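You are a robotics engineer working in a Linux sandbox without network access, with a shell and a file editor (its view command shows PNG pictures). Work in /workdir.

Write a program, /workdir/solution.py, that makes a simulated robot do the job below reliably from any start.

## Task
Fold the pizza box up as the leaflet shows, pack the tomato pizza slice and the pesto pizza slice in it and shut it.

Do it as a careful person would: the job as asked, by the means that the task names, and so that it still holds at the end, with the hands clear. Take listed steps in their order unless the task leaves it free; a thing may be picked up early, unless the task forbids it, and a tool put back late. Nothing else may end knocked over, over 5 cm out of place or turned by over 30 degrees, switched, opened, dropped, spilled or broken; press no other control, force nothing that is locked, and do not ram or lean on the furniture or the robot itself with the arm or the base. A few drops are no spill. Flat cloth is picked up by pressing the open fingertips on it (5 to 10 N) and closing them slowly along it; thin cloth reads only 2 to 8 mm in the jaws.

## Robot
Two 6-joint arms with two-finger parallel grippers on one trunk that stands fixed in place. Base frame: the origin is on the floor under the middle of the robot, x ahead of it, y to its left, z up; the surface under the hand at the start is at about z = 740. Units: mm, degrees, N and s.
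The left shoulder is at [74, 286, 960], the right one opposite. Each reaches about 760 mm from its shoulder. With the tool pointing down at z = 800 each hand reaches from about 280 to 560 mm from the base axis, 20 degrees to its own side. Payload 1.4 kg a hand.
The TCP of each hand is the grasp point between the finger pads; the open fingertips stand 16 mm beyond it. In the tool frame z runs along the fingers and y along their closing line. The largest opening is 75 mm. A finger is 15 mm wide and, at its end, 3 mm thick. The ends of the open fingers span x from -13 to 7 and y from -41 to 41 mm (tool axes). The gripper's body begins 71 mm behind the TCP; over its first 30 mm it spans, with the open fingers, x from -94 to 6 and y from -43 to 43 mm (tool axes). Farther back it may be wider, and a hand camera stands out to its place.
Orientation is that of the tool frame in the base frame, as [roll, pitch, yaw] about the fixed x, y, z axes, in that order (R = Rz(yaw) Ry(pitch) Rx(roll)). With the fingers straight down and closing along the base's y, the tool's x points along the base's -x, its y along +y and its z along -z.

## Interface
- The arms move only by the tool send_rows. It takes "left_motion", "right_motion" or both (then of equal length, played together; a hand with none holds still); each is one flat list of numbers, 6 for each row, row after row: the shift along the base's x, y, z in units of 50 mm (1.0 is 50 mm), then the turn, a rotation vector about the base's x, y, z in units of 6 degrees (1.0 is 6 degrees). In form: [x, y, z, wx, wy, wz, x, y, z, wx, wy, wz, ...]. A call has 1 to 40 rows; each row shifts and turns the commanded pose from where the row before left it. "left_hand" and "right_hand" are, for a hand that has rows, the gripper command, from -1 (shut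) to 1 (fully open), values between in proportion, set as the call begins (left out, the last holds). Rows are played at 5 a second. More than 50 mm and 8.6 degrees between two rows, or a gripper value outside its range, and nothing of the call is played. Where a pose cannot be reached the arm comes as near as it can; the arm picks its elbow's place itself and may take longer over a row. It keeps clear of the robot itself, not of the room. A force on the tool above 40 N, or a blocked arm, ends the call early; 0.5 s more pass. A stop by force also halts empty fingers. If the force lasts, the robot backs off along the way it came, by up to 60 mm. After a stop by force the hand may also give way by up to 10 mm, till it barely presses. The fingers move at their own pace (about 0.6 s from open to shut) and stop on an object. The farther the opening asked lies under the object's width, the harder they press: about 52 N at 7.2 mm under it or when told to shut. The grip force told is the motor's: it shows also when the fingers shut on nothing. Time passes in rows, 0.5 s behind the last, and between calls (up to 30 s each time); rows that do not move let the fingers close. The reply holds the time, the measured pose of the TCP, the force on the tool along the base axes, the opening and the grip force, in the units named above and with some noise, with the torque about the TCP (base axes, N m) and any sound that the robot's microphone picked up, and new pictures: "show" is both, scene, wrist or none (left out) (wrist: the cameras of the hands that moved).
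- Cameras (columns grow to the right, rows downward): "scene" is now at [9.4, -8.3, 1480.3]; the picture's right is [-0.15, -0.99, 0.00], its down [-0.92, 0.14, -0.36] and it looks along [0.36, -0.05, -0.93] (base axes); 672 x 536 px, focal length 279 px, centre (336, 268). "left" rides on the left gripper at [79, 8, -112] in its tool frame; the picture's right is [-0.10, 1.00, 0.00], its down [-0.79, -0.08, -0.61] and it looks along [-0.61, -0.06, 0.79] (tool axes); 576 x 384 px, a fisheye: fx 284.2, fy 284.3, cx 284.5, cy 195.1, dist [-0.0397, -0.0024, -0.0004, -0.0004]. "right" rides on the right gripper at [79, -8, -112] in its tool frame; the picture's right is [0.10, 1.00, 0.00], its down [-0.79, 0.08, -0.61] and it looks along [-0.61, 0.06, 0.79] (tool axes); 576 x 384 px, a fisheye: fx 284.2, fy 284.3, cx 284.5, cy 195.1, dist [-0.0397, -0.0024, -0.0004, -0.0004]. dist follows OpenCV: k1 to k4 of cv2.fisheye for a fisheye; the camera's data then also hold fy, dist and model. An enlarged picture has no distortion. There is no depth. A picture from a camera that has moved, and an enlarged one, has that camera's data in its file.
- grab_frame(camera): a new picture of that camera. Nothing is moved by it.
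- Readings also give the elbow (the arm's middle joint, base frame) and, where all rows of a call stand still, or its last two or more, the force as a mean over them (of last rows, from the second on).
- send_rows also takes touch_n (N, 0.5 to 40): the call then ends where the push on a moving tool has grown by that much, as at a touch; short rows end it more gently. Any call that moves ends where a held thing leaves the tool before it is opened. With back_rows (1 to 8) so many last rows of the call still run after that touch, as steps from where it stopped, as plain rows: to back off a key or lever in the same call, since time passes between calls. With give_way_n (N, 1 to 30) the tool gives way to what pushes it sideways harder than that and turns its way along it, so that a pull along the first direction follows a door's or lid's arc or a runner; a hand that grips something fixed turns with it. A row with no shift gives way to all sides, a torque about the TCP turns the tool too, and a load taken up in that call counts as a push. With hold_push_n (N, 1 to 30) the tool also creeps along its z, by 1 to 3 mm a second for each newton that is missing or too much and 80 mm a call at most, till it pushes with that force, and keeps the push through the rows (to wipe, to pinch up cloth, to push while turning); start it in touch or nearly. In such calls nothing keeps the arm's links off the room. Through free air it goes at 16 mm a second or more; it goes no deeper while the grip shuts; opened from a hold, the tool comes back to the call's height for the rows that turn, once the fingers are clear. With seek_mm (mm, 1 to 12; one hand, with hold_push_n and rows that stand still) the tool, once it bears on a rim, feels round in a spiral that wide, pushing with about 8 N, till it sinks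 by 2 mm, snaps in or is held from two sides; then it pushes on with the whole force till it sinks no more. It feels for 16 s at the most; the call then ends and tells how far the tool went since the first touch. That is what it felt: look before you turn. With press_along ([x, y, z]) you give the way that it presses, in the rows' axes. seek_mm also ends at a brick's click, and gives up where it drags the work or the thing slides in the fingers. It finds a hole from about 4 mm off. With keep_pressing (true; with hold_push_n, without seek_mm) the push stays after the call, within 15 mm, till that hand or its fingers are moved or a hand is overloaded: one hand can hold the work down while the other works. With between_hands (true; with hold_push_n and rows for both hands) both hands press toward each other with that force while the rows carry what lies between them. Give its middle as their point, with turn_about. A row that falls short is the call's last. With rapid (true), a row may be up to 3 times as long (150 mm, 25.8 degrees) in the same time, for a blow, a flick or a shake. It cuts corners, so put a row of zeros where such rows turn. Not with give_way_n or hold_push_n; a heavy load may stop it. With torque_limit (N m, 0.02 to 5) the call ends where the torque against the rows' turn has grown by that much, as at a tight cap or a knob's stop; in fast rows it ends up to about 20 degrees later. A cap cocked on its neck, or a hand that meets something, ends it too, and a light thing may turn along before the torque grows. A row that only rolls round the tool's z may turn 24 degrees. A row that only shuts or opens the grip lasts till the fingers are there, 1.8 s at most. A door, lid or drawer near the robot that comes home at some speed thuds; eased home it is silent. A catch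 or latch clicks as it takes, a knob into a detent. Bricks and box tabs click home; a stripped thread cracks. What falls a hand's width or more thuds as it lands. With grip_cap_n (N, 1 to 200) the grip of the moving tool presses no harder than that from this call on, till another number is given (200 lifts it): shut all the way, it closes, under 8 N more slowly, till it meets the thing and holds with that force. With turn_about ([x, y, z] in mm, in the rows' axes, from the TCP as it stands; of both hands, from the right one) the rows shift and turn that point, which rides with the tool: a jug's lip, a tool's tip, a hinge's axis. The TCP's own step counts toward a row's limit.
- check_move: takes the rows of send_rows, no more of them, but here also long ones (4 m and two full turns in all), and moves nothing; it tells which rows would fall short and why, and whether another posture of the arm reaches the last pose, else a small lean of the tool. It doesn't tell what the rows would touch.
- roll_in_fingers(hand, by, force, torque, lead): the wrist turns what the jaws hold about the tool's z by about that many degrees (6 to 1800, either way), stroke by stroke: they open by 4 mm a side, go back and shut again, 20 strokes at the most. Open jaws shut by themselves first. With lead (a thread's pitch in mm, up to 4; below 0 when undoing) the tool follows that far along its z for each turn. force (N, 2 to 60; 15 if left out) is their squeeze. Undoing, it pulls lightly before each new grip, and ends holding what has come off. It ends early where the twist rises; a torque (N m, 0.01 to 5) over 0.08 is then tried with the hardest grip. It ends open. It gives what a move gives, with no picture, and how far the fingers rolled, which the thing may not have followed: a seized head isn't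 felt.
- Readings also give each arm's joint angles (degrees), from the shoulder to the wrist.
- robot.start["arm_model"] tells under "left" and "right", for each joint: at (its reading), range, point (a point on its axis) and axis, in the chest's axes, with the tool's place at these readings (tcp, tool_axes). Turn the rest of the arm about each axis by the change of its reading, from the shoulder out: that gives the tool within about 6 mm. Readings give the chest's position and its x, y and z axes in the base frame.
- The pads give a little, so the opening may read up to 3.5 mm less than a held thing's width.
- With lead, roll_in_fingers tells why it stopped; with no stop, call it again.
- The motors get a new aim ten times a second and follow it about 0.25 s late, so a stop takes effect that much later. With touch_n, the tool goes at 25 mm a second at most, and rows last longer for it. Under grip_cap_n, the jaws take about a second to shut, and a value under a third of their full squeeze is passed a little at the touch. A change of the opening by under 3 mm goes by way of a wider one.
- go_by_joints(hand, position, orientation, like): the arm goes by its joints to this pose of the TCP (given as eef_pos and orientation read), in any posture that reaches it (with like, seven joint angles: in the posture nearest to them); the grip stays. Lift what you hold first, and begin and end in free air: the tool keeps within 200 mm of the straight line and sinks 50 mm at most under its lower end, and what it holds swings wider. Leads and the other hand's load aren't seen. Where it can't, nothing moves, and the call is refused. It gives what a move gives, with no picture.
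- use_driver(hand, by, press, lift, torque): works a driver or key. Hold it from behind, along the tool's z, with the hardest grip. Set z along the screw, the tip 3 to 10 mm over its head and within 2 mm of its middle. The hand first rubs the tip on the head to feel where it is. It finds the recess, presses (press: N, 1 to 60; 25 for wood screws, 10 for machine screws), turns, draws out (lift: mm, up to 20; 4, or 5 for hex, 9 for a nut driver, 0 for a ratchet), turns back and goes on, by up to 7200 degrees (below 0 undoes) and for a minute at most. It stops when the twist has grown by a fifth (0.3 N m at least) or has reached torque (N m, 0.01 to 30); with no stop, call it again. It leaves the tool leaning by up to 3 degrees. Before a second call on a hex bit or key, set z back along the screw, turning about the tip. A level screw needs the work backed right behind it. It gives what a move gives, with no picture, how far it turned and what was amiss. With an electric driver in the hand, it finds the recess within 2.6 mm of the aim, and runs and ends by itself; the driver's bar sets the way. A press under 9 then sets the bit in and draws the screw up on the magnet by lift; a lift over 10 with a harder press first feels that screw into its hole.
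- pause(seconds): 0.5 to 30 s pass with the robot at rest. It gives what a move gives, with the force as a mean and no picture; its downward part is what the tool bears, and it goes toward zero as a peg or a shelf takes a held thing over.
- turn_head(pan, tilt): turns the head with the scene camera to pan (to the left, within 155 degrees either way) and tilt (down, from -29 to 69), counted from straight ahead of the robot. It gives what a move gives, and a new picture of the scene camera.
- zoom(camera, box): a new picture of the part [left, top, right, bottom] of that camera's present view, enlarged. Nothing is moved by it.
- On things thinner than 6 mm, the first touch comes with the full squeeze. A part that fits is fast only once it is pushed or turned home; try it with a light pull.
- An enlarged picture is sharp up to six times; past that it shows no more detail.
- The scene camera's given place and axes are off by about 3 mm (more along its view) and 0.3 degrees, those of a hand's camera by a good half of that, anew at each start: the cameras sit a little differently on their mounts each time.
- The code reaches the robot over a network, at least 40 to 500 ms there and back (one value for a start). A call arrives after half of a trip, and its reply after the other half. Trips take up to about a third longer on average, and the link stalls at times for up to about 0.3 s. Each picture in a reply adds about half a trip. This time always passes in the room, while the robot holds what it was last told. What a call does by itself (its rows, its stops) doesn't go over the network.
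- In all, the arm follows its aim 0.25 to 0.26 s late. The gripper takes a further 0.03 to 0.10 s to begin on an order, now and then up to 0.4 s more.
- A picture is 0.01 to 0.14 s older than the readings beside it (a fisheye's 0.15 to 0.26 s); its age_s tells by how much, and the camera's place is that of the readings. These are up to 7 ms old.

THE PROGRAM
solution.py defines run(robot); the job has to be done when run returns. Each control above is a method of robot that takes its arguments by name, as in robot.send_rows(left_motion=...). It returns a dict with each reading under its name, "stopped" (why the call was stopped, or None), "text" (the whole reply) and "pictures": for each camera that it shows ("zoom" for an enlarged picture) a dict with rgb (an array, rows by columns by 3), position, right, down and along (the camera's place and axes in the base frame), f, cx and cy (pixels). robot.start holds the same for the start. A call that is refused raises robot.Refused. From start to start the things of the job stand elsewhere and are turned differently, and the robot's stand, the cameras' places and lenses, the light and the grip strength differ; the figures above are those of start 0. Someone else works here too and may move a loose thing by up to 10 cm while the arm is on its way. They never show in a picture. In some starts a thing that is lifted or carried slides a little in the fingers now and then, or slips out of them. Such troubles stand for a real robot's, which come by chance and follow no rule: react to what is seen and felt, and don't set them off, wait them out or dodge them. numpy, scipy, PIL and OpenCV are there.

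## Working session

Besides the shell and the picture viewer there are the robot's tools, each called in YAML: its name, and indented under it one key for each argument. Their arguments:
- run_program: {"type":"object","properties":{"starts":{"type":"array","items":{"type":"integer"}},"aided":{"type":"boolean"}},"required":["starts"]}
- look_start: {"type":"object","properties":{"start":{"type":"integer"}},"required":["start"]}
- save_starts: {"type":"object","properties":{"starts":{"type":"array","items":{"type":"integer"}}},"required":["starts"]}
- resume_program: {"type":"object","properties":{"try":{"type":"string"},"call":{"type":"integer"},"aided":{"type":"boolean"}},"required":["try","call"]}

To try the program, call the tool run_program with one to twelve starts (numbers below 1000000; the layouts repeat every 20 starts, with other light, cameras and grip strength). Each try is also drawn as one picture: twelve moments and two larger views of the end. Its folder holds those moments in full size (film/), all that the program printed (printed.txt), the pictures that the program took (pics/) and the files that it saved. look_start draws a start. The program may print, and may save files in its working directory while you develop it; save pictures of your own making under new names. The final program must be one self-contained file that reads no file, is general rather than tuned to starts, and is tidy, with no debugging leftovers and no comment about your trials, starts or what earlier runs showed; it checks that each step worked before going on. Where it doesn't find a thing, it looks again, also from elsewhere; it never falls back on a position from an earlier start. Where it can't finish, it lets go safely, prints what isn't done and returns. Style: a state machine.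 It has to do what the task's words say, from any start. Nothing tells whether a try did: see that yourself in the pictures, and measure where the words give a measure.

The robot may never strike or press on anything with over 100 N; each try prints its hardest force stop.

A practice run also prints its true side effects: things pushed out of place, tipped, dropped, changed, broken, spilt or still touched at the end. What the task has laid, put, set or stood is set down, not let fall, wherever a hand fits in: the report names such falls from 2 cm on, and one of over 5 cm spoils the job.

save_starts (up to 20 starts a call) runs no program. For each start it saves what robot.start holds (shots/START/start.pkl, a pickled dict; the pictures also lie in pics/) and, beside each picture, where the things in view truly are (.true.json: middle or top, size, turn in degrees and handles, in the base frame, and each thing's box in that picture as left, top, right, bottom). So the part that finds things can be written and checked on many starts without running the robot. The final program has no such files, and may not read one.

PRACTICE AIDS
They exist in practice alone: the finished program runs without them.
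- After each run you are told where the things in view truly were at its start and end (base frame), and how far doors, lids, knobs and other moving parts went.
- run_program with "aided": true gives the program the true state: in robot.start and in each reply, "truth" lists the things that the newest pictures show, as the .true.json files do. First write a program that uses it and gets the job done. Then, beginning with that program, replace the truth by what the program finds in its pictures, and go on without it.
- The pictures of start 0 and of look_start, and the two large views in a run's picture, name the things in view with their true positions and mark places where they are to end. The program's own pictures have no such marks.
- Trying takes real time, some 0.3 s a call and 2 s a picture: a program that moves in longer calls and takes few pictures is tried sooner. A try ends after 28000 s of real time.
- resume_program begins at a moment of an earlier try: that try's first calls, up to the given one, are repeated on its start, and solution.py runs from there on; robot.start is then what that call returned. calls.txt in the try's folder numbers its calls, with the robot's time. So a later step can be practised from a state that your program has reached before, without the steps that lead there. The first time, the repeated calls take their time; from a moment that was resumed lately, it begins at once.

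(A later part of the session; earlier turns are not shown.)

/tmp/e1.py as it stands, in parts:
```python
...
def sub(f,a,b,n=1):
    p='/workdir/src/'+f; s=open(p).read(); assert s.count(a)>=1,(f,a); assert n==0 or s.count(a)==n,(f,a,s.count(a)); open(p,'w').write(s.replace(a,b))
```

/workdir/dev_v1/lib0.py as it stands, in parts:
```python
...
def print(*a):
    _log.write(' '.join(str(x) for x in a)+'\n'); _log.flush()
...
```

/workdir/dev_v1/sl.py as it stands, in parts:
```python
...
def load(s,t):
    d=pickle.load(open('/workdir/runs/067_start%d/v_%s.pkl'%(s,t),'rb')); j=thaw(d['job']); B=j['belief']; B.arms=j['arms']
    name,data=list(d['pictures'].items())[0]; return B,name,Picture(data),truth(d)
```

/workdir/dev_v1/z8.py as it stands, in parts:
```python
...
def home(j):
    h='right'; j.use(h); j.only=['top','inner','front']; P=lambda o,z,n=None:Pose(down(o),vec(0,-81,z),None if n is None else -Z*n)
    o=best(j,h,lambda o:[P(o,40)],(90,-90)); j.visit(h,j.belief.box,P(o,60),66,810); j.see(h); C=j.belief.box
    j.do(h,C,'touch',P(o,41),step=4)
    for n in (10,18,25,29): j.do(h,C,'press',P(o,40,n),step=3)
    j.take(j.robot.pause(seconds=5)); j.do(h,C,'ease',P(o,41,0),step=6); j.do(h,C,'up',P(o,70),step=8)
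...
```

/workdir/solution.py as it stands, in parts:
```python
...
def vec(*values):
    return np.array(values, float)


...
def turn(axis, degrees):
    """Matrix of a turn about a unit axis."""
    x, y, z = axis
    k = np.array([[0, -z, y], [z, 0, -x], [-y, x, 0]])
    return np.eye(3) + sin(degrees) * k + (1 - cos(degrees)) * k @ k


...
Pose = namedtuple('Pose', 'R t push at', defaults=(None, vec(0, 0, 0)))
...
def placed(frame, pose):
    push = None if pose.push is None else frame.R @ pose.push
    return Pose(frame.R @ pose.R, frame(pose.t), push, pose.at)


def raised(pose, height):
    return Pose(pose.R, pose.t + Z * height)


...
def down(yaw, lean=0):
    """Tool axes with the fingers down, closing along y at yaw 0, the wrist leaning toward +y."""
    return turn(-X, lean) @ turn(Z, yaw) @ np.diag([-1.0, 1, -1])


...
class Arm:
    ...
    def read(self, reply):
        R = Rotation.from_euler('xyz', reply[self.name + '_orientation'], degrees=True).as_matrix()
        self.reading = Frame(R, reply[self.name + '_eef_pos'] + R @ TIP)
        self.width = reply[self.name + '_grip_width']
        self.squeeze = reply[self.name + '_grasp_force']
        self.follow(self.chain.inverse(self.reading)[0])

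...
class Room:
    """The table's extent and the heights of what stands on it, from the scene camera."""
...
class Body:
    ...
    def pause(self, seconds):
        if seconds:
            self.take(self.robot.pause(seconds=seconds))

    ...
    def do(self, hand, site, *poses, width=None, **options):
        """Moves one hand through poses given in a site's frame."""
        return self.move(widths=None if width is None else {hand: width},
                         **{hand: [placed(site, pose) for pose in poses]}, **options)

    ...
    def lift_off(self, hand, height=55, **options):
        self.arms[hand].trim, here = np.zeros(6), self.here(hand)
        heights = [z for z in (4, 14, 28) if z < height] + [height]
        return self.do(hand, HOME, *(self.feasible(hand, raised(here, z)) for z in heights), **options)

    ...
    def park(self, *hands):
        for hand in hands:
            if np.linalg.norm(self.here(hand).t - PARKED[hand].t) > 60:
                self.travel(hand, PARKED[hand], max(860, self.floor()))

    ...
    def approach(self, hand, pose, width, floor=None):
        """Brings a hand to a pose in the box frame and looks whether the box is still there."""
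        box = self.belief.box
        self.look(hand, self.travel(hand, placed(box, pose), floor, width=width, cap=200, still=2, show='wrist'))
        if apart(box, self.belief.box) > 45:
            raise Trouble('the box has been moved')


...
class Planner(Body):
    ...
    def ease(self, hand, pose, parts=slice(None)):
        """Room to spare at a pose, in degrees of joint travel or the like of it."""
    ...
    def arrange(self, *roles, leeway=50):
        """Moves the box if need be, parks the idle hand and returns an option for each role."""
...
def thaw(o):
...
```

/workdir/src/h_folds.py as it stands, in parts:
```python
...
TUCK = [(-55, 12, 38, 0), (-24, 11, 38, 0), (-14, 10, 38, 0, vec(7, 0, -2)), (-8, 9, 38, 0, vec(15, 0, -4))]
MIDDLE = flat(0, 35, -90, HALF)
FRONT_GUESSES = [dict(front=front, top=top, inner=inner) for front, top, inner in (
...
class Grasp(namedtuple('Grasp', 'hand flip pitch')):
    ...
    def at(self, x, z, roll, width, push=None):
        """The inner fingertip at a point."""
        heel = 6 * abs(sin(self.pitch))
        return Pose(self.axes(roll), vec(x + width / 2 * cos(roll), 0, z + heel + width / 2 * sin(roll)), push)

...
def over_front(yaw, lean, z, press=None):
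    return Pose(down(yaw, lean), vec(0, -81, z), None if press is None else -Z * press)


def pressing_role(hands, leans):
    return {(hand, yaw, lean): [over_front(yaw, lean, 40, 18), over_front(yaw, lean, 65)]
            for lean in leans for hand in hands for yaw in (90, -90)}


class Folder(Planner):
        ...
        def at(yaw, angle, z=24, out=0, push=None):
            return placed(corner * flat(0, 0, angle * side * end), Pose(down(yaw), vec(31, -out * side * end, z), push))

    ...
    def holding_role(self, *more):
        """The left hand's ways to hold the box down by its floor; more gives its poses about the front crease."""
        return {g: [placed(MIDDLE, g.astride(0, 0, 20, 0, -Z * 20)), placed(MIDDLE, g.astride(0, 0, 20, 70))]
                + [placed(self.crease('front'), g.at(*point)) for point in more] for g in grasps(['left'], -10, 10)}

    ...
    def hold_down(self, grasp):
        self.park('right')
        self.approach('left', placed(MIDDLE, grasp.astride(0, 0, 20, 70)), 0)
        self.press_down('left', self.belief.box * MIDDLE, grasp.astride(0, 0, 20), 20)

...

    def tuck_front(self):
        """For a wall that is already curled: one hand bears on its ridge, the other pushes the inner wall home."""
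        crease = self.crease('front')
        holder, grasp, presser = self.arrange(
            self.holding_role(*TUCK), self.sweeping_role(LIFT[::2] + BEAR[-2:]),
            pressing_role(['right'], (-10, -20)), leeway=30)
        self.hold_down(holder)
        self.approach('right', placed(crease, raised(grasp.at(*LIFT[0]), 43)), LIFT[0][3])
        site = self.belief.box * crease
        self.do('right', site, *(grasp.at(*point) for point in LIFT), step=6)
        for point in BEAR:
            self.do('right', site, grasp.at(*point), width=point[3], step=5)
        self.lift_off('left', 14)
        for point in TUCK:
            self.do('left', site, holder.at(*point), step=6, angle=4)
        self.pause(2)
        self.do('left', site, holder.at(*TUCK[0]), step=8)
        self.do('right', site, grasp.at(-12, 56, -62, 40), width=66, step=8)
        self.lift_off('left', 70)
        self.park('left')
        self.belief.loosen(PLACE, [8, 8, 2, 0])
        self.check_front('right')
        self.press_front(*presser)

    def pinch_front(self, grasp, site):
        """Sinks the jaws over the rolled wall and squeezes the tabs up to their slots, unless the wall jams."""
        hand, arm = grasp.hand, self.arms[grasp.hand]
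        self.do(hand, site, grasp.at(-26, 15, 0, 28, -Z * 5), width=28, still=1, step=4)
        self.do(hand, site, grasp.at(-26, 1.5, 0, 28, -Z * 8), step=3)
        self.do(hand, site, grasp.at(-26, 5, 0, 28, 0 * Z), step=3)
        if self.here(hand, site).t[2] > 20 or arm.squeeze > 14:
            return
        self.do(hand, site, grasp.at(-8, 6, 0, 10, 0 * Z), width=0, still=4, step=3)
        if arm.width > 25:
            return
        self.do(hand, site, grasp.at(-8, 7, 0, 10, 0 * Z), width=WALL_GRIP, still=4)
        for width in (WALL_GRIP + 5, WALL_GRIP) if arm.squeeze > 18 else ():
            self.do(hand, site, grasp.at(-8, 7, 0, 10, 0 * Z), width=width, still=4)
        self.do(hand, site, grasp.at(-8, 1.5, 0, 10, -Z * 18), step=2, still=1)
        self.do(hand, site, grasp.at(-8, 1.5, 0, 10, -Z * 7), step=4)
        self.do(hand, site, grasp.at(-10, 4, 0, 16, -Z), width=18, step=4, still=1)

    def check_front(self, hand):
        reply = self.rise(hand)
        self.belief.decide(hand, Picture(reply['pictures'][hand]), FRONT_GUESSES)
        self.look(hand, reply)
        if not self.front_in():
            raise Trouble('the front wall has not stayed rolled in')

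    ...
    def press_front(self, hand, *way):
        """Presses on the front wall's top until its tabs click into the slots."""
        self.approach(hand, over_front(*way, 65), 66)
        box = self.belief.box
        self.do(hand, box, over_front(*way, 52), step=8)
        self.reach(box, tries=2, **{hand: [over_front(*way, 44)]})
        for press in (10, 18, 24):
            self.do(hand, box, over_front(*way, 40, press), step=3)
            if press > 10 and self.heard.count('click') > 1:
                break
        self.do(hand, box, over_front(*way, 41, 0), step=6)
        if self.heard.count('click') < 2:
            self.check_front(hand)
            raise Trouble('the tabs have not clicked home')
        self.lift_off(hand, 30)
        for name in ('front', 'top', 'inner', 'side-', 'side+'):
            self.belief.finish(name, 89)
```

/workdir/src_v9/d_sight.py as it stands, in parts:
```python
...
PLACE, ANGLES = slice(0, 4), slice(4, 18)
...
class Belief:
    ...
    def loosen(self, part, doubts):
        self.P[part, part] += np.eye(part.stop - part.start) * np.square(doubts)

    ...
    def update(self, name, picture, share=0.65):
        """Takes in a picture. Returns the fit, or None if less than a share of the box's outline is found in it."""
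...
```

```bash
cd /workdir; cat > /tmp/p.py <<'E'
exec(open('/tmp/e1.py').read())
s=open('/workdir/src/h_folds.py').read()
a=s.index("LIFT = "); b=s.index("TUCK = ")
s=s[:a]+'''RIDGE = [(45, 27, -48, None), (28, 33, -48, None), (17, 39, -48, vec(-3, 0, -1)), (7, 41, -48, vec(-5, 0, -3)),
         (-1, 41, -48, vec(-8, 0, -8)), (-3, 40, -42, vec(-9, 0, -17)), (-4, 39, -32, vec(-5, 0, -23))]
'''+s[b:]
s=s.replace("def pressing_role(","""def on_ridge(yaw, x, z, lean, push):
    \"\"\"The broad end of the shut fingers at a point about the front crease.\"\"\"
    return Pose(turn(Z, 90) @ down(yaw, lean), vec(x, 0, z), push)


def pressing_role(""")
a=s.index("    def tuck_front("); b=s.index("    def pinch_front(")
s=s[:a]+'''    def tuck_front(self):
        """For a wall that is already curled: one hand bears on its ridge, the other pushes the inner wall home."""
        crease = self.crease('front')
        holder, (_, yaw), presser = self.arrange(
            self.holding_role(*TUCK),
            {('right', yaw): [placed(crease, on_ridge(yaw, *point)) for point in RIDGE] for yaw in (90, -90)},
            pressing_role(['right'], (-10, -20)), leeway=30)
        self.hold_down(holder)
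        self.approach('right', placed(crease, raised(on_ridge(yaw, *RIDGE[0]), 45)), 0)
        site = self.belief.box * crease
        for point in RIDGE:
            self.do('right', site, on_ridge(yaw, *point), step=6, angle=3)
        self.lift_off('left', 14)
        for point in TUCK:
            self.do('left', site, holder.at(*point), step=6, angle=4)
        self.pause(2)
        self.do('left', site, holder.at(*TUCK[0]), step=8)
        self.do('right', site, on_ridge(yaw, 0, 44, -20, None), step=8)
        self.lift_off('left', 70)
        self.park('left')
        self.belief.loosen(PLACE, [8, 8, 2, 0])
        self.check_front('right')
        self.press_front(*presser)

'''+s[b:]
open('/workdir/src/h_folds.py','w').write(s)
E
python3 /tmp/p.py; python3 mk.py dev lid_edges runs/080_start46/cp_front_wall_254.pkl runs/080_start47/cp_front_wall_298.pkl; cat > /tmp/q.py <<'E'
import sys,pickle; sys.argv=['x']
src=open('/workdir/solution.py').read()
import os; os.chdir('/tmp')
exec(src)
n,t,st,room=pickle.load(open('/workdir/runs/080_start46/cp_front_wall_254.pkl','rb'))
J=thaw(st); J.belief.arms=J.arms; J.belief.room=Room.__new__(Room); J.room.__dict__.update(room)
c=J.crease('front'); print(c.R,c.t)
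for yaw in (90,-90):
    ps=[placed(c,on_ridge(yaw,*p)) for p in RIDGE]; print(ps[0].R-down(yaw,-48),ps[-1].t,ps[-1].push,[round(float(J.ease('right',placed(J.belief.box,p))),1) for p in ps])
E
python3 /tmp/q.py; grep -n "^TIP" src/*.py; grep LOOK runs/095_start46/verb.txt | head -8; sed -n '/def decide/,/^    def /p' src/d_sight.py
```

```text
[[ 0.  1.  0.]
 [-1.  0.  0.]
 [ 0.  0.  1.]] [  0.  -86.6   1.5]
[[-0.  0.  0.]
 [ 0.  0.  0.]
 [ 0.  0.  0.]] [  0.  -82.6  40.5] [  0.   5. -23.] [45.3, 47.3, 28.8, 28.4, 27.3, 20.7, 13.7]
[[ 0.  0.  0.]
 [ 0. -0.  0.]
 [ 0.  0.  0.]] [  0.  -82.6  40.5] [  0.   5. -23.] [-0.6, -4.3, -6.6, -8.5, -10.0, -9.1, -8.8]
src/c_arm.py:3:TIP = vec(0, 0, 16)
   LOOK left 222/235 d(0,-0,1) inner 52/79 top 45/18
   LOOK right 134/134 d(0,-0,1) inner 51/79 top 45/18
   LOOK right 126/127 d(-4,1,-0) front 90/52 inner 100/79 top 78/26
   LOOK right 96/120 d(-4,-3,0) front 93/52 inner 100/79 top 78/26
   LOOK right 130/141 d(-3,-3,1) inner 19/79 top 49/26
   LOOK scene 320/336 d(2,-1,1) 
   LOOK right 233/237 d(2,-1,1) inner 2/79 top 94/26
   LOOK left 213/230 d(1,-0,1) inner 25/79 top 72/26
    def decide(self, name, picture, guesses):
        """Starts from the one of several guesses at some creases that best matches a picture."""
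        def misfit(guess):
            x = self.x.copy()
            x[[ANGLES.start + CREASES.index(crease) for crease in guess]] = list(guess.values())
            return self.mismatch(name, picture, x)

        for crease, angle in min(guesses, key=misfit).items():
            self.expect(crease, angle, 8)

    def settle(self, name, picture, fit):
```

resume_program:
  try: "080_start46"
  call: 254
  aided: true

```text
start 46: the program ran to its end; ended at 904 s after 36 calls; force stops 0; side effects: none; picture: runs/096_start46/film.png
truly, at the start (base frame, mm): pizza box middle [356.0, 120.0, 741.0], turned 1.0 degrees; tomato pizza slice middle [458.0, -245.0, 763.0], turned -113.0 degrees; pizza box inside top [356.0, 122.0, 743.0], turned 1.0 degrees; pesto pizza slice middle [547.0, -290.0, 763.0], turned -120.0 degrees; pizza box left side middle [256.0, 119.0, 741.0], turned to 0.0 degrees (shut 90.0, open 0.0); pizza box front wall middle [358.0, 15.0, 741.0], turned to -0.0 degrees (shut 90.0, open 0.0); pizza box left front ear middle [258.0, 13.0, 741.0], turned to 0.0 degrees (shut 90.0, open 0.0); pizza box wall top middle [358.0, -7.0, 741.0], turned to 0.0 degrees (shut 90.0, open 0.0); pizza box back wall middle [354.0, 226.0, 741.0], turned to -0.0 degrees (shut 90.0, open 0.0); pizza box inner wall middle [358.0, -28.0, 741.0], turned to 0.0 degrees (shut 90.0, open 0.0); pizza box right side middle [456.0, 122.0, 741.0], turned to 0.0 degrees (shut 90.0, open 0.0); pizza box left back ear middle [255.0, 223.0, 741.0], turned to 0.0 degrees (shut 90.0, open 0.0); pizza box right front ear middle [457.0, 16.0, 741.0], turned to 0.0 degrees (shut 90.0, open 0.0); pizza box right back ear middle [454.0, 226.0, 741.0],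 turned to 0.0 degrees (shut 90.0, open 0.0); slim beaker middle [400.0, -790.0, 796.0], turned -90.0 degrees; pizza box lid middle [353.0, 326.0, 741.0], turned to 0.0 degrees (shut 90.0, open 0.0)
truly, at the end (base frame, mm): pizza box middle [342.0, 119.0, 742.0], turned -1.0 degrees; tomato pizza slice middle [458.0, -245.0, 763.0], turned -113.0 degrees; pizza box inside top [342.0, 120.0, 743.0], turned -1.0 degrees; pesto pizza slice middle [547.0, -290.0, 763.0], turned -120.0 degrees; pizza box left back ear middle [281.0, 203.0, 761.0], turned to 88.8 degrees (shut 90.0, open 0.0); pizza box left side middle [259.0, 120.0, 760.0], turned to 86.9 degrees (shut 90.0, open 0.0); pizza box right back ear middle [403.0, 202.0, 760.0], turned to 88.3 degrees (shut 90.0, open 0.0); pizza box back wall middle [343.0, 224.0, 741.0], turned to -0.0 degrees (shut 90.0, open 0.0); pizza box right side middle [423.0, 118.0, 760.0], turned to 90.5 degrees (shut 90.0, open 0.0); pizza box inner wall middle [341.0, 20.0, 783.0], turned to 79.0 degrees (shut 90.0, open 0.0); pizza box left front ear middle [281.0, 35.0, 761.0], turned to 87.1 degrees (shut 90.0, open 0.0); pizza box lid middle [344.0, 324.0, 741.0], turned to 0.0 degrees (shut 90.0, open 0.0); pizza box wall top middle [341.0, 5.0, 771.0], turned to 26.1 degrees (shut 90.0, open 0.0); pizza box front wall middle [341.0, 19.0, 755.0], turned to 45.1 degrees (shut 90.0, open 0.0); pizza box right front ear middle [399.0, 33.0, 760.0], turned to 86.5 degrees (shut 90.0, open 0.0); pizza box left lid wing middle [253.0, 328.0, 742.0], turned to 0.0 degrees (shut 90.0, open 0.0)
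truly, parts that move: pizza box left side turns from 90 (shut) to 0 (open) degrees: 0 at the start, 0 to 90.6 on the way, 86.9 at the end; pizza box front wall turns from 90 (shut) to 0 (open) degrees: -0 at the start, -0 to 91.2 on the way, 45.1 at the end; pizza box left front ear turns from 90 (shut) to 0 (open) degrees: 0 at the start, 0 to 98 on the way, 87.1 at the end; pizza box wall top turns from 90 (shut) to 0 (open) degrees: 0 at the start, 0 to 57.9 on the way, 26.1 at the end; pizza box back wall turns from 90 (shut) to 0 (open) degrees: -0 at the start, -1 to 0.1 on the way, -0 at the end; pizza box inner wall turns from 90 (shut) to 0 (open) degrees: 0 at the start, 0 to 105.6 on the way, 79 at the end; pizza box right side turns from 90 (shut) to 0 (open) degrees: 0 at the start, 0 to 91 on the way, 90.5 at the end; pizza box left back ear turns from 90 (shut) to 0 (open) degrees: 0 at the start, 0 to 88.8 on the way, 88.8 at the end
front_wall: the front wall has not stayed rolled in
```

```bash
cd /workdir; sh V 096_start46 254 403 front,top,inner | grep -v "let_go\|views\|press_down" | head -34; grep NOTE runs/096_start46/log.txt | cut -c1-250
```

```text
255 travel l[-2 37 74] w0.0 g42 F[0 -1 -1] W0 T(345,106,0,0,0) front=52 inner=79 top=18
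 LOOK left 213/235 d(0,-0,1) inner 45/79 top 50/18
258 travel l[-4 42 -1] w0.0 g42 F[-1 0 -19] W17 r[-2 -130 74] w0.0 g42 F[0 1 0] W1 T(345,106,0,0,0) front=52 inner=79 top=18
 LOOK right 95/100 d(-1,-1,1) inner 52/79 top 45/18
259 tuck_front l[-2 43 -1] w0.0 g43 F[-1 0 -19] W17 r[-3 -129 29] w0.0 g43 F[0 0 1] W1 T(345,106,0,0,0) front=52 inner=79 top=18
260 tuck_front l[-2 43 -1] w0.0 g42 F[-1 0 -19] W16 r[-3 -114 32] w0.0 g42 F[0 0 0] W1 T(345,106,0,0,0) front=52 inner=79 top=19
261 tuck_front l[-2 43 -1] w0.0 g43 F[-1 0 -19] W18 r[-2 -100 40] w0.0 g42 F[0 1 1] W1 T(345,106,0,0,0) front=71 inner=79 top=22
262 tuck_front l[-2 43 -1] w0.0 g42 F[-1 0 -19] W18 r[-2 -90 43] w0.0 g42 F[0 2 0] W2 T(345,106,0,0,0) front=82 inner=79 top=22
263 tuck_front l[-2 43 -1] w0.0 g42 F[-1 0 -19] W16 r[-5 -80 42] w0.0 g42 F[-1 4 -5] W7 T(345,106,0,0,0) front=91 inner=79 top=39
264 tuck_front l[-2 43 -1] w0.0 g42 F[-1 0 -19] W18 r[-10 -78 39] w0.0 g42 F[0 6 -15] W16 T(345,107,0,0,0) front=91 inner=79 top=46
265 tuck_front l[-2 43 -1] w0.0 g42 F[-1 0 -19] W16 r[-8 -82 37] w0.0 g42 F[1 4 -22] W22 T(345,107,0,0,0) front=91 inner=77 top=55
266 tuck_front l[-3 45 12] w0.0 g42 F[0 1 2] W0 r[-8 -82 37] w0.0 g42 F[1 4 -22] W22 T(345,107,0,0,0) front=91 inner=77 top=56
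267 tuck_front l[-4 -28 12] w0.0 g43 F[-1 -2 -1] W0 r[-8 -82 37] w0.0 g42 F[1 4 -22] W21 T(345,107,0,0,0) front=91 inner=77 top=56
268 tuck_front l[-2 -56 8] w0.0 g42 F[-1 -2 -1] W2 r[-8 -82 37] w0.0 g42 F[1 4 -22] W22 T(345,107,0,0,0) front=91 inner=84 top=56
269 tuck_front l[-4 -71 5] w0.0 g42 F[-1 -5 1] W4 r[-8 -82 37] w0.0 g42 F[1 4 -22] W23 T(345,107,0,0,0) front=91 inner=102 top=57
270 tuck_front l[-4 -75 5] w0.0 g42 F[-2 -14 -3] W12 r[-8 -82 37] w0.0 g42 F[1 4 -22] W24 T(345,107,0,0,0) front=89 inner=106 top=58
271 tuck_front l[-4 -75 5] w0.0 g42 F[-2 -14 -3] W12 r[-8 -82 37] w0.0 g42 F[1 4 -22] W24 T(345,107,0,0,0) front=89 inner=106 top=58
272 tuck_front l[-3 -28 15] w0.0 g43 F[-1 -1 -1] W2 r[-8 -82 37] w0.0 g42 F[1 4 -22] W21 T(345,107,0,0,0) front=91 inner=73 top=56
273 tuck_front l[-3 -28 15] w0.0 g42 F[-1 -1 -1] W0 r[-1 -87 43] w0.0 g42 F[0 0 0] W1 T(343,118,1,0,0) front=52 inner=78 top=26
274 tuck_front l[-1 -22 86] w0.0 g43 F[-1 -3 -2] W0 r[-1 -87 43] w0.0 g42 F[0 0 0] W1 T(343,118,1,0,0) front=52 inner=78 top=26
275 travel r[-1 -87 43] w0.0 g42 F[0 0 0] W1 T(343,118,1,0,0) front=52 inner=78 top=26
276 rise r[-1 -86 105] w0.0 g43 F[0 0 1] W0 T(343,118,1,0,0) front=52 inner=78 top=26
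 LOOK right 146/174 d(-3,-7,-0) front 93/52 inner 100/78 top 78/26
277 travel r[-1 -81 62] w66.1 g0 F[0 0 0] W1 T(343,118,1,0,0) front=52 inner=78 top=26
 LOOK right 100/116 d(-3,-9,-0) front 93/52 inner 100/78 top 78/26
278 press_front r[0 -81 52] w66.1 g0 F[0 0 -2] W0 T(343,118,1,0,0) front=52 inner=78 top=26
279 press_front r[0 -81 49] w66.1 g0 F[0 0 -1] W0 T(343,118,1,0,0) front=52 inner=81 top=27
280 press_front r[0 -81 46] w66.1 g0 F[0 0 -2] W1 T(343,118,1,0,0) front=50 inner=84 top=28
281 press_front r[-4 -84 35] w66.0 g0 F[0 0 -11] W8 T(343,118,1,0,0) front=42 inner=93 top=35
282 press_front r[-6 -85 33] w66.0 g0 F[1 0 -18] W16 T(343,118,3,0,1) front=42 inner=93 top=36
283 press_front r[-6 -85 31] w66.0 g0 F[1 0 -24] W22 T(343,118,4,0,2) front=42 inner=93 top=36
284 press_front r[-3 -83 36] w66.4 g0 F[0 0 -1] W2 T(343,118,1,0,0) front=43 inner=92 top=35
285 rise r[-1 -80 107] w66.4 g0 F[0 1 0] W0 T(342,119,1,-1,0) front=45 inner=79 top=26
 LOOK right 150/181 d(-2,-10,1) front 57/45 inner 65/79 top 54/26
```

```bash
cd /workdir; cat > /tmp/p.py <<'E'
exec(open('/tmp/e1.py').read())
s=open('/workdir/src/h_folds.py').read()
a=s.index("RIDGE = "); b=s.index("MIDDLE = ")
s=s[:a]+'''RIDGE = [(45, 27, -48, None), (28, 33, -48, None), (17, 39, -48, vec(-3, 0, -1)), (7, 41, -48, vec(-5, 0, -2)),
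         (-2, 42, -48, vec(-10, 0, -6)), (-5, 41, -42, vec(-11, 0, -16)), (-6, 39, -32, vec(-5, 0, -24))]
TUCK = [(-55, 20, 38, 0), (-24, 19, 38, 0), (-15, 17, 38, 0, vec(8, 0, -2)), (-9, 15, 38, 0, vec(17, 0, -5))]
'''+s[b:]
open('/workdir/src/h_folds.py','w').write(s)
sub('h_folds.py',"""        self.do('right', site, on_ridge(yaw, 0, 44, -20, None), step=8)
        self.lift_off('left', 70)
        self.park('left')
        self.belief.loosen(PLACE, [8, 8, 2, 0])
        self.check_front('right')
        self.press_front(*presser)
""","""        self.do('right', site, on_ridge(yaw, 0, 40, -25, -Z * 12), on_ridge(yaw, 0, 44, -10, None), step=8)
        self.lift_off('left', 70)
        self.belief.loosen(PLACE, [12, 12, 2, 0])
        self.finish_front('right')
""")
sub('h_folds.py',"""        holder, (_, yaw), presser = self.arrange(
            self.holding_role(*TUCK),
            {('right', yaw): [placed(crease, on_ridge(yaw, *point)) for point in RIDGE] for yaw in (90, -90)},
            pressing_role(['right'], (-10, -20)), leeway=30)
""","""        holder, (_, yaw) = self.arrange(
            self.holding_role(*TUCK),
            {('right', yaw): [placed(crease, on_ridge(yaw, *point)) for point in RIDGE] for yaw in (90, -90)},
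            leeway=30)
""")
sub('h_folds.py',"""        self.do(hand, box, over_front(*way, 41, 0), step=6)
        if self""","""        self.do(hand, box, over_front(*way, 41, 0), step=6)
        self.finish_front(hand)

    def finish_front(self, hand):
        if self""")
E
python3 /tmp/p.py; python3 mk.py dev lid_edges runs/080_start46/cp_front_wall_254.pkl runs/080_start47/cp_front_wall_298.pkl
```

```text
(no output)
```

resume_program:
  try: "080_start46"
  call: 254
  aided: true

```text
start 46: the program ran to its end; ended at 885 s after 27 calls; force stops 0; side effects: none; picture: runs/097_start46/film.png
truly, at the start (base frame, mm): pizza box middle [356.0, 120.0, 741.0], turned 1.0 degrees; tomato pizza slice middle [458.0, -245.0, 763.0], turned -113.0 degrees; pizza box inside top [356.0, 122.0, 743.0], turned 1.0 degrees; pesto pizza slice middle [547.0, -290.0, 763.0], turned -120.0 degrees; pizza box left side middle [256.0, 119.0, 741.0], turned to 0.0 degrees (shut 90.0, open 0.0); pizza box front wall middle [358.0, 15.0, 741.0], turned to -0.0 degrees (shut 90.0, open 0.0); pizza box left front ear middle [258.0, 13.0, 741.0], turned to 0.0 degrees (shut 90.0, open 0.0); pizza box wall top middle [358.0, -7.0, 741.0], turned to 0.0 degrees (shut 90.0, open 0.0); pizza box back wall middle [354.0, 226.0, 741.0], turned to -0.0 degrees (shut 90.0, open 0.0); pizza box inner wall middle [358.0, -28.0, 741.0], turned to 0.0 degrees (shut 90.0, open 0.0); pizza box right side middle [456.0, 122.0, 741.0], turned to 0.0 degrees (shut 90.0, open 0.0); pizza box left back ear middle [255.0, 223.0, 741.0], turned to 0.0 degrees (shut 90.0, open 0.0); pizza box right front ear middle [457.0, 16.0, 741.0], turned to 0.0 degrees (shut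 90.0, open 0.0); pizza box right back ear middle [454.0, 226.0, 741.0], turned to 0.0 degrees (shut 90.0, open 0.0); slim beaker middle [400.0, -790.0, 796.0], turned -90.0 degrees; pizza box lid middle [353.0, 326.0, 741.0], turned to 0.0 degrees (shut 90.0, open 0.0)
truly, at the end (base frame, mm): pizza box middle [340.0, 127.0, 742.0], turned -2.0 degrees; tomato pizza slice middle [458.0, -245.0, 763.0], turned -113.0 degrees; pizza box inside top [340.0, 129.0, 743.0], turned -2.0 degrees; pesto pizza slice middle [547.0, -290.0, 763.0], turned -120.0 degrees; pizza box left back ear middle [281.0, 213.0, 761.0], turned to 88.8 degrees (shut 90.0, open 0.0); pizza box left side middle [257.0, 130.0, 760.0], turned to 86.9 degrees (shut 90.0, open 0.0); pizza box right back ear middle [402.0, 209.0, 760.0], turned to 88.3 degrees (shut 90.0, open 0.0); pizza box back wall middle [343.0, 232.0, 742.0], turned to -0.1 degrees (shut 90.0, open 0.0); pizza box right side middle [421.0, 124.0, 760.0], turned to 90.4 degrees (shut 90.0, open 0.0); pizza box inner wall middle [336.0, 21.0, 779.0], turned to 79.0 degrees (shut 90.0, open 0.0); pizza box left front ear middle [277.0, 44.0, 761.0], turned to 84.6 degrees (shut 90.0, open 0.0); pizza box lid middle [346.0, 332.0, 741.0], turned to 0.1 degrees (shut 90.0, open 0.0); pizza box right front ear middle [396.0, 41.0, 760.0], turned to 88.1 degrees (shut 90.0, open 0.0); pizza box front wall middle [336.0, 25.0, 752.0], turned to 34.0 degrees (shut 90.0, open 0.0); pizza box wall top middle [336.0, 8.0, 765.0], turned to 29.5 degrees (shut 90.0, open 0.0); pizza box left lid wing middle [255.0, 338.0, 742.0], turned to 0.0 degrees (shut 90.0, open 0.0)
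truly, parts that move: pizza box left side turns from 90 (shut) to 0 (open) degrees: 0 at the start, 0 to 87.5 on the way, 86.9 at the end; pizza box front wall turns from 90 (shut) to 0 (open) degrees: -0 at the start, -0 to 91.4 on the way, 34 at the end; pizza box left front ear turns from 90 (shut) to 0 (open) degrees: 0 at the start, 0 to 101.5 on the way, 84.6 at the end; pizza box wall top turns from 90 (shut) to 0 (open) degrees: 0 at the start, 0 to 70.9 on the way, 29.5 at the end; pizza box back wall turns from 90 (shut) to 0 (open) degrees: -0 at the start, -0.2 to 0.2 on the way, -0.1 at the end; pizza box inner wall turns from 90 (shut) to 0 (open) degrees: 0 at the start, 0 to 108.2 on the way, 79 at the end; pizza box right side turns from 90 (shut) to 0 (open) degrees: 0 at the start, 0 to 91 on the way, 90.4 at the end; pizza box left back ear turns from 90 (shut) to 0 (open) degrees: 0 at the start, 0 to 88.8 on the way, 88.8 at the end
front_wall: the tabs have not clicked home
```

```bash
cd /workdir; sh V 097_start46 260 403 front,top,inner | grep -v "let_go\|views\|press_down" | head -24; grep NOTE runs/097_start46/log.txt | cut -c1-250
```

```text
260 tuck_front l[-2 42 -2] w0.0 g42 F[-1 0 -19] W18 r[-3 -116 31] w0.2 g42 F[0 0 0] W2 T(345,106,0,0,0) front=53 inner=79 top=18
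261 tuck_front l[-2 42 -2] w0.0 g42 F[-1 0 -19] W17 r[-1 -101 40] w0.2 g41 F[0 0 1] W2 T(345,106,0,0,0) front=71 inner=79 top=20
262 tuck_front l[-2 42 -2] w0.0 g42 F[-1 0 -19] W17 r[-1 -87 46] w0.2 g43 F[-1 1 1] W2 T(345,106,0,0,0) front=84 inner=79 top=22
263 tuck_front l[-2 42 -2] w0.0 g42 F[-1 0 -19] W17 r[-6 -75 45] w0.2 g43 F[0 7 -4] W7 T(345,106,0,0,0) front=91 inner=79 top=40
264 tuck_front l[-2 42 -2] w0.0 g42 F[-1 0 -19] W16 r[-9 -75 42] w0.2 g42 F[1 10 -16] W16 T(345,107,0,0,0) front=91 inner=75 top=48
265 tuck_front l[-2 42 -1] w0.0 g42 F[-1 0 -18] W17 r[-10 -79 37] w0.2 g43 F[1 4 -25] W23 T(345,107,0,0,0) front=91 inner=72 top=59
266 tuck_front l[-3 43 13] w0.0 g42 F[0 2 2] W1 r[-10 -79 37] w0.2 g43 F[1 4 -25] W23 T(345,107,0,0,0) front=91 inner=72 top=60
267 tuck_front l[-4 -28 20] w0.0 g42 F[-1 -1 -1] W1 r[-10 -79 37] w0.2 g42 F[1 4 -25] W23 T(345,107,0,0,0) front=91 inner=72 top=60
268 tuck_front l[-1 -58 18] w0.0 g42 F[-1 -1 -1] W1 r[-10 -79 37] w0.2 g42 F[1 4 -25] W23 T(345,107,0,0,0) front=91 inner=78 top=62
269 tuck_front l[-3 -76 21] w0.0 g42 F[-1 -6 -2] W5 r[-10 -79 37] w0.2 g43 F[1 4 -24] W22 T(345,107,0,0,0) front=91 inner=100 top=67
270 tuck_front l[-4 -82 19] w0.0 g42 F[-1 -15 -5] W14 r[-10 -78 37] w0.2 g42 F[1 4 -24] W24 T(345,107,1,0,0) front=90 inner=106 top=71
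271 tuck_front l[-4 -82 19] w0.0 g43 F[-1 -15 -5] W13 r[-10 -78 37] w0.2 g42 F[1 4 -24] W24 T(345,107,1,0,0) front=90 inner=107 top=71
272 tuck_front l[-4 -29 23] w0.0 g42 F[-1 0 -1] W0 r[-9 -78 38] w0.2 g43 F[1 5 -25] W22 T(345,107,1,0,0) front=90 inner=108 top=70
273 tuck_front l[-4 -29 23] w0.0 g42 F[-1 0 -1] W1 r[0 -86 46] w0.2 g42 F[0 0 0] W2 T(340,127,1,-2,0) front=34 inner=79 top=30
274 tuck_front l[-5 -22 92] w0.0 g43 F[0 -2 -1] W2 r[0 -87 46] w0.2 g42 F[0 0 0] W1 T(340,127,1,-2,0) front=34 inner=79 top=30
275 rise l[-5 -22 92] w0.0 g42 F[0 -2 -1] W0 r[-1 -86 105] w0.2 g42 F[0 0 1] W1 T(340,127,1,-2,0) front=34 inner=79 top=30
 LOOK right 140/158 d(-1,-23,0) front 91/34 inner 100/79 top 78/30
276 travel r[8 -84 109] w0.2 g42 F[0 0 1] W0 T(340,127,1,-2,0) front=34 inner=79 top=30
277 travel T(340,127,1,-2,0)
 LOOK scene 326/331 d(1,-1,1)
279 travel r[-56 -43 189] w0.2 g42 F[0 0 -1] W1 T(340,127,1,-2,0) front=34 inner=79 top=30
 LOOK right 285/296 d(1,-1,1) front 26/34 inner 46/79 top 61/30
280 travel T(340,127,1,-2,0)
281 travel l[-30 62 187] w0.0 g42 F[0 0 2] W1 T(340,127,1,-2,0) front=34 inner=79 top=30
```

```bash
cd /workdir; cat > /tmp/p.py <<'E'
exec(open('/tmp/e1.py').read())
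s=open('/workdir/src/h_folds.py').read()
a=s.index("RIDGE = "); b=s.index("MIDDLE = ")
s=s[:a]+'''RIDGE = [(45, 27, -48, None), (28, 33, -48, None), (17, 39, -48, vec(-3, 0, -1)), (7, 41, -48, vec(-5, 0, -2)),
         (-2, 42, -48, vec(-10, 0, -6)), (-5, 41, -42, vec(-11, 0, -16)), (-6, 39, -24, vec(-5, 0, -24))]
TUCK = [(-55, 20, 44, 0), (-24, 19, 44, 0), (-15, 17, 44, 0, vec(8, 0, -2)), (-9, 15, 44, 0, vec(17, 0, -5))]
'''+s[b:]
open('/workdir/src/h_folds.py','w').write(s)
sub('h_folds.py',"""        self.do('right', site, on_ridge(yaw, 0, 40, -25, -Z * 12), on_ridge(yaw, 0, 44, -10, None), step=8)
        self.lift_off('left', 70)
""","""        self.do('left', site, holder.at(-130, 60, 30, 0))
        self.do('right', site, on_ridge(yaw, -6, 38, -8, vec(-3, 0, -25)), step=4, angle=2, still=2)
        self.do('right', site, on_ridge(yaw, -7, 41, -8, 0 * Z), step=8)
""")
E
python3 /tmp/p.py; python3 mk.py dev lid_edges runs/080_start46/cp_front_wall_254.pkl runs/080_start47/cp_front_wall_298.pkl; python3 /tmp/q.py
```

```text
[[ 0.  1.  0.]
 [-1.  0.  0.]
 [ 0.  0.  1.]] [  0.  -86.6   1.5]
[[-0.  0.  0.]
 [ 0.  0.  0.]
 [ 0.  0.  0.]] [  0.  -80.6  40.5] [  0.   5. -24.] [45.3, 47.3, 28.8, 27.5, 25.7, 23.0, 15.5]
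[[ 0.  0.  0.]
 [ 0. -0.  0.]
 [ 0.  0.  0.]] [  0.  -80.6  40.5] [  0.   5. -24.] [-0.6, -4.3, -6.6, -8.5, -10.1, -9.5, -9.8]
```

resume_program:
  try: "080_start46"
  call: 254
  aided: true

```text
start 46: the program ran to its end; ended at 891 s after 32 calls; force stops 0; side effects: none; picture: runs/098_start46/film.png
truly, at the start (base frame, mm): pizza box middle [356.0, 120.0, 741.0], turned 1.0 degrees; tomato pizza slice middle [458.0, -245.0, 763.0], turned -113.0 degrees; pizza box inside top [356.0, 122.0, 743.0], turned 1.0 degrees; pesto pizza slice middle [547.0, -290.0, 763.0], turned -120.0 degrees; pizza box left side middle [256.0, 119.0, 741.0], turned to 0.0 degrees (shut 90.0, open 0.0); pizza box front wall middle [358.0, 15.0, 741.0], turned to -0.0 degrees (shut 90.0, open 0.0); pizza box left front ear middle [258.0, 13.0, 741.0], turned to 0.0 degrees (shut 90.0, open 0.0); pizza box wall top middle [358.0, -7.0, 741.0], turned to 0.0 degrees (shut 90.0, open 0.0); pizza box back wall middle [354.0, 226.0, 741.0], turned to -0.0 degrees (shut 90.0, open 0.0); pizza box inner wall middle [358.0, -28.0, 741.0], turned to 0.0 degrees (shut 90.0, open 0.0); pizza box right side middle [456.0, 122.0, 741.0], turned to 0.0 degrees (shut 90.0, open 0.0); pizza box left back ear middle [255.0, 223.0, 741.0], turned to 0.0 degrees (shut 90.0, open 0.0); pizza box right front ear middle [457.0, 16.0, 741.0], turned to 0.0 degrees (shut 90.0, open 0.0); pizza box right back ear middle [454.0, 226.0, 741.0], turned to 0.0 degrees (shut 90.0, open 0.0); slim beaker middle [400.0, -790.0, 796.0], turned -90.0 degrees; pizza box lid middle [353.0, 326.0, 741.0], turned to 0.0 degrees (shut 90.0, open 0.0)
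truly, at the end (base frame, mm): pizza box middle [345.0, 108.0, 742.0], turned 0.0 degrees; tomato pizza slice middle [458.0, -245.0, 763.0], turned -113.0 degrees; pizza box inside top [345.0, 110.0, 743.0], turned 0.0 degrees; pesto pizza slice middle [547.0, -290.0, 763.0], turned -120.0 degrees; pizza box left back ear middle [283.0, 191.0, 761.0], turned to 88.8 degrees (shut 90.0, open 0.0); pizza box left side middle [262.0, 108.0, 760.0], turned to 86.9 degrees (shut 90.0, open 0.0); pizza box right back ear middle [404.0, 193.0, 760.0], turned to 88.3 degrees (shut 90.0, open 0.0); pizza box back wall middle [344.0, 214.0, 742.0], turned to -0.0 degrees (shut 90.0, open 0.0); pizza box inner wall middle [345.0, 17.0, 782.0], turned to 77.5 degrees (shut 90.0, open 0.0); pizza box right side middle [426.0, 109.0, 760.0], turned to 90.4 degrees (shut 90.0, open 0.0); pizza box left front ear middle [286.0, 24.0, 761.0], turned to 87.5 degrees (shut 90.0, open 0.0); pizza box wall top middle [346.0, -1.0, 775.0], turned to 37.7 degrees (shut 90.0, open 0.0); pizza box lid middle [343.0, 314.0, 741.0], turned to 0.0 degrees (shut 90.0, open 0.0); pizza box front wall middle [345.0, 10.0, 756.0], turned to 52.8 degrees (shut 90.0, open 0.0); pizza box left lid wing middle [252.0, 316.0, 742.0], turned to 0.0 degrees (shut 90.0, open 0.0); pizza box right front ear middle [404.0, 25.0, 760.0], turned to 88.2 degrees (shut 90.0, open 0.0)
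truly, parts that move: pizza box left side turns from 90 (shut) to 0 (open) degrees: 0 at the start, 0 to 88.2 on the way, 86.9 at the end; pizza box front wall turns from 90 (shut) to 0 (open) degrees: -0 at the start, -0 to 91.4 on the way, 52.8 at the end; pizza box left front ear turns from 90 (shut) to 0 (open) degrees: 0 at the start, 0 to 100.6 on the way, 87.5 at the end; pizza box wall top turns from 90 (shut) to 0 (open) degrees: 0 at the start, 0 to 81.8 on the way, 37.7 at the end; pizza box back wall turns from 90 (shut) to 0 (open) degrees: -0 at the start, -0.3 to 0.1 on the way, -0 at the end; pizza box inner wall turns from 90 (shut) to 0 (open) degrees: 0 at the start, 0 to 96.1 on the way, 77.5 at the end; pizza box right side turns from 90 (shut) to 0 (open) degrees: 0 at the start, 0 to 91 on the way, 90.4 at the end; pizza box left back ear turns from 90 (shut) to 0 (open) degrees: 0 at the start, 0 to 88.8 on the way, 88.8 at the end
front_wall: the front wall has not stayed rolled in
```

```bash
cd /workdir; sh V 098_start46 262 403 front,top,inner | grep -v "let_go\|views\|press_down" | head -20; grep NOTE runs/098_start46/log.txt | cut -c1-250
```

```text
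262 tuck_front l[-2 43 -2] w0.0 g42 F[-1 0 -19] W17 r[-2 -88 46] w0.0 g42 F[0 2 0] W2 T(345,106,0,0,0) front=84 inner=79 top=23
263 tuck_front l[-2 43 -2] w0.0 g42 F[-1 0 -19] W17 r[-6 -75 46] w0.0 g42 F[0 7 -4] W8 T(345,107,0,0,0) front=91 inner=79 top=40
264 tuck_front l[-2 43 -2] w0.0 g43 F[-1 0 -19] W16 r[-9 -75 42] w0.0 g42 F[1 9 -15] W17 T(345,107,0,0,0) front=91 inner=74 top=51
265 tuck_front l[-2 43 -2] w0.0 g42 F[-1 0 -19] W16 r[-7 -77 37] w0.0 g42 F[1 4 -23] W22 T(345,107,0,0,0) front=91 inner=72 top=68
266 tuck_front l[-3 45 12] w0.0 g42 F[0 1 2] W2 r[-7 -77 38] w0.0 g42 F[1 4 -23] W22 T(345,107,0,0,0) front=91 inner=72 top=70
267 tuck_front l[-4 -29 21] w0.0 g42 F[-1 -2 -2] W1 r[-7 -77 38] w0.0 g42 F[1 4 -23] W22 T(345,107,0,0,0) front=91 inner=72 top=70
268 tuck_front l[-1 -59 20] w0.0 g42 F[-1 -2 -2] W0 r[-7 -77 38] w0.0 g43 F[1 4 -23] W22 T(345,107,0,0,0) front=91 inner=72 top=70
269 tuck_front l[-3 -75 20] w0.0 g42 F[-1 -7 -2] W3 r[-7 -77 38] w0.0 g42 F[1 4 -23] W22 T(345,107,0,0,0) front=91 inner=92 top=72
270 tuck_front l[-4 -79 20] w0.0 g42 F[-1 -17 -6] W16 r[-6 -78 37] w0.0 g42 F[1 4 -23] W23 T(345,107,1,0,0) front=89 inner=96 top=74
271 tuck_front l[-4 -79 20] w0.0 g42 F[-1 -17 -6] W16 r[-6 -78 37] w0.0 g42 F[1 4 -23] W23 T(345,107,1,0,0) front=89 inner=96 top=74
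272 tuck_front l[-3 -30 24] w0.0 g43 F[0 -1 -1] W1 r[-6 -78 38] w0.0 g43 F[1 4 -23] W22 T(345,107,0,0,0) front=91 inner=79 top=73
273 tuck_front l[1 46 64] w0.0 g42 F[0 -1 -2] W1 r[-6 -78 38] w0.0 g42 F[1 4 -23] W22 T(345,107,0,0,0) front=91 inner=79 top=73
274 tuck_front l[1 47 65] w0.0 g42 F[0 -1 -2] W1 r[-5 -76 35] w0.0 g42 F[1 2 -24] W23 T(345,107,0,0,0) front=91 inner=78 top=82
275 tuck_front l[1 47 65] w0.0 g42 F[0 -1 -2] W0 r[-3 -82 43] w0.0 g42 F[0 1 -2] W1 T(345,108,1,0,0) front=53 inner=78 top=38
276 rise l[2 47 65] w0.0 g42 F[0 -1 -2] W0 r[-3 -81 105] w0.0 g42 F[0 0 1] W0 T(345,108,1,0,0) front=53 inner=78 top=38
 LOOK right 168/168 d(-1,0,0) inner 61/78 top 51/38
281 travel r[-1 -83 109] w0.0 g43 F[0 0 1] W0 T(345,108,1,0,0) front=53 inner=78 top=38
282 travel T(345,108,1,0,0)
 LOOK scene 287/290 d(1,-1,1)
284 travel r[-56 -28 188] w0.0 g42 F[0 0 1] W2 T(345,108,1,0,0) front=53 inner=78 top=38
```

```bash
cd /workdir; ls; ls dev src; wc -l src/*; cat dev/extra.py
```

```text
FR
L
S
ST
V
b.sh
dev
dev_v1
geo.py
m.png
mk.py
mont.py
pics
rect.py
runs
shots
solution.py
src
src_v1
src_v2
src_v3
src_v4
src_v5
src_v6
src_v7
src_v8
src_v9
start0
t
dev:
dbg.py
e1.py
e2.py
e3.py
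e4.py
extra.py
lib0.py
map.py
model.py
off.py
r1.py
sl.py
t1.py
t2.py
t3.py
t4.py
t5.py
t6.py
t7.py
t8.py
t9.py
tf.py
trace.py
track0.py
w1.py
w2.py
x1.py
y1.py
y2.py
y3.py
z1.py
z2.py
z3.py
z4.py
z5.py
z6.py
z7.py
z8.py
z9.py
zc.py
zlib.py
zs.py
zv.py

src:
a_geometry.py
b_blank.py
c_arm.py
d_sight.py
e_room.py
e_slices.py
f_motion.py
g_places.py
h_folds.py
i_lid.py
j_pack.py
k_job.py
  100 src/a_geometry.py
   97 src/b_blank.py
  193 src/c_arm.py
  390 src/d_sight.py
   60 src/e_room.py
   50 src/e_slices.py
  212 src/f_motion.py
  132 src/g_places.py
  342 src/h_folds.py
  126 src/i_lid.py
  178 src/j_pack.py
  126 src/k_job.py
 2006 total
_rf=Folder.tuck_front
def rf(s):
    LAST['once']=LAST.get('once',0)+1
    if LAST['once']==2: raise SystemExit
    return _rf(s)
Folder.tuck_front=rf
```

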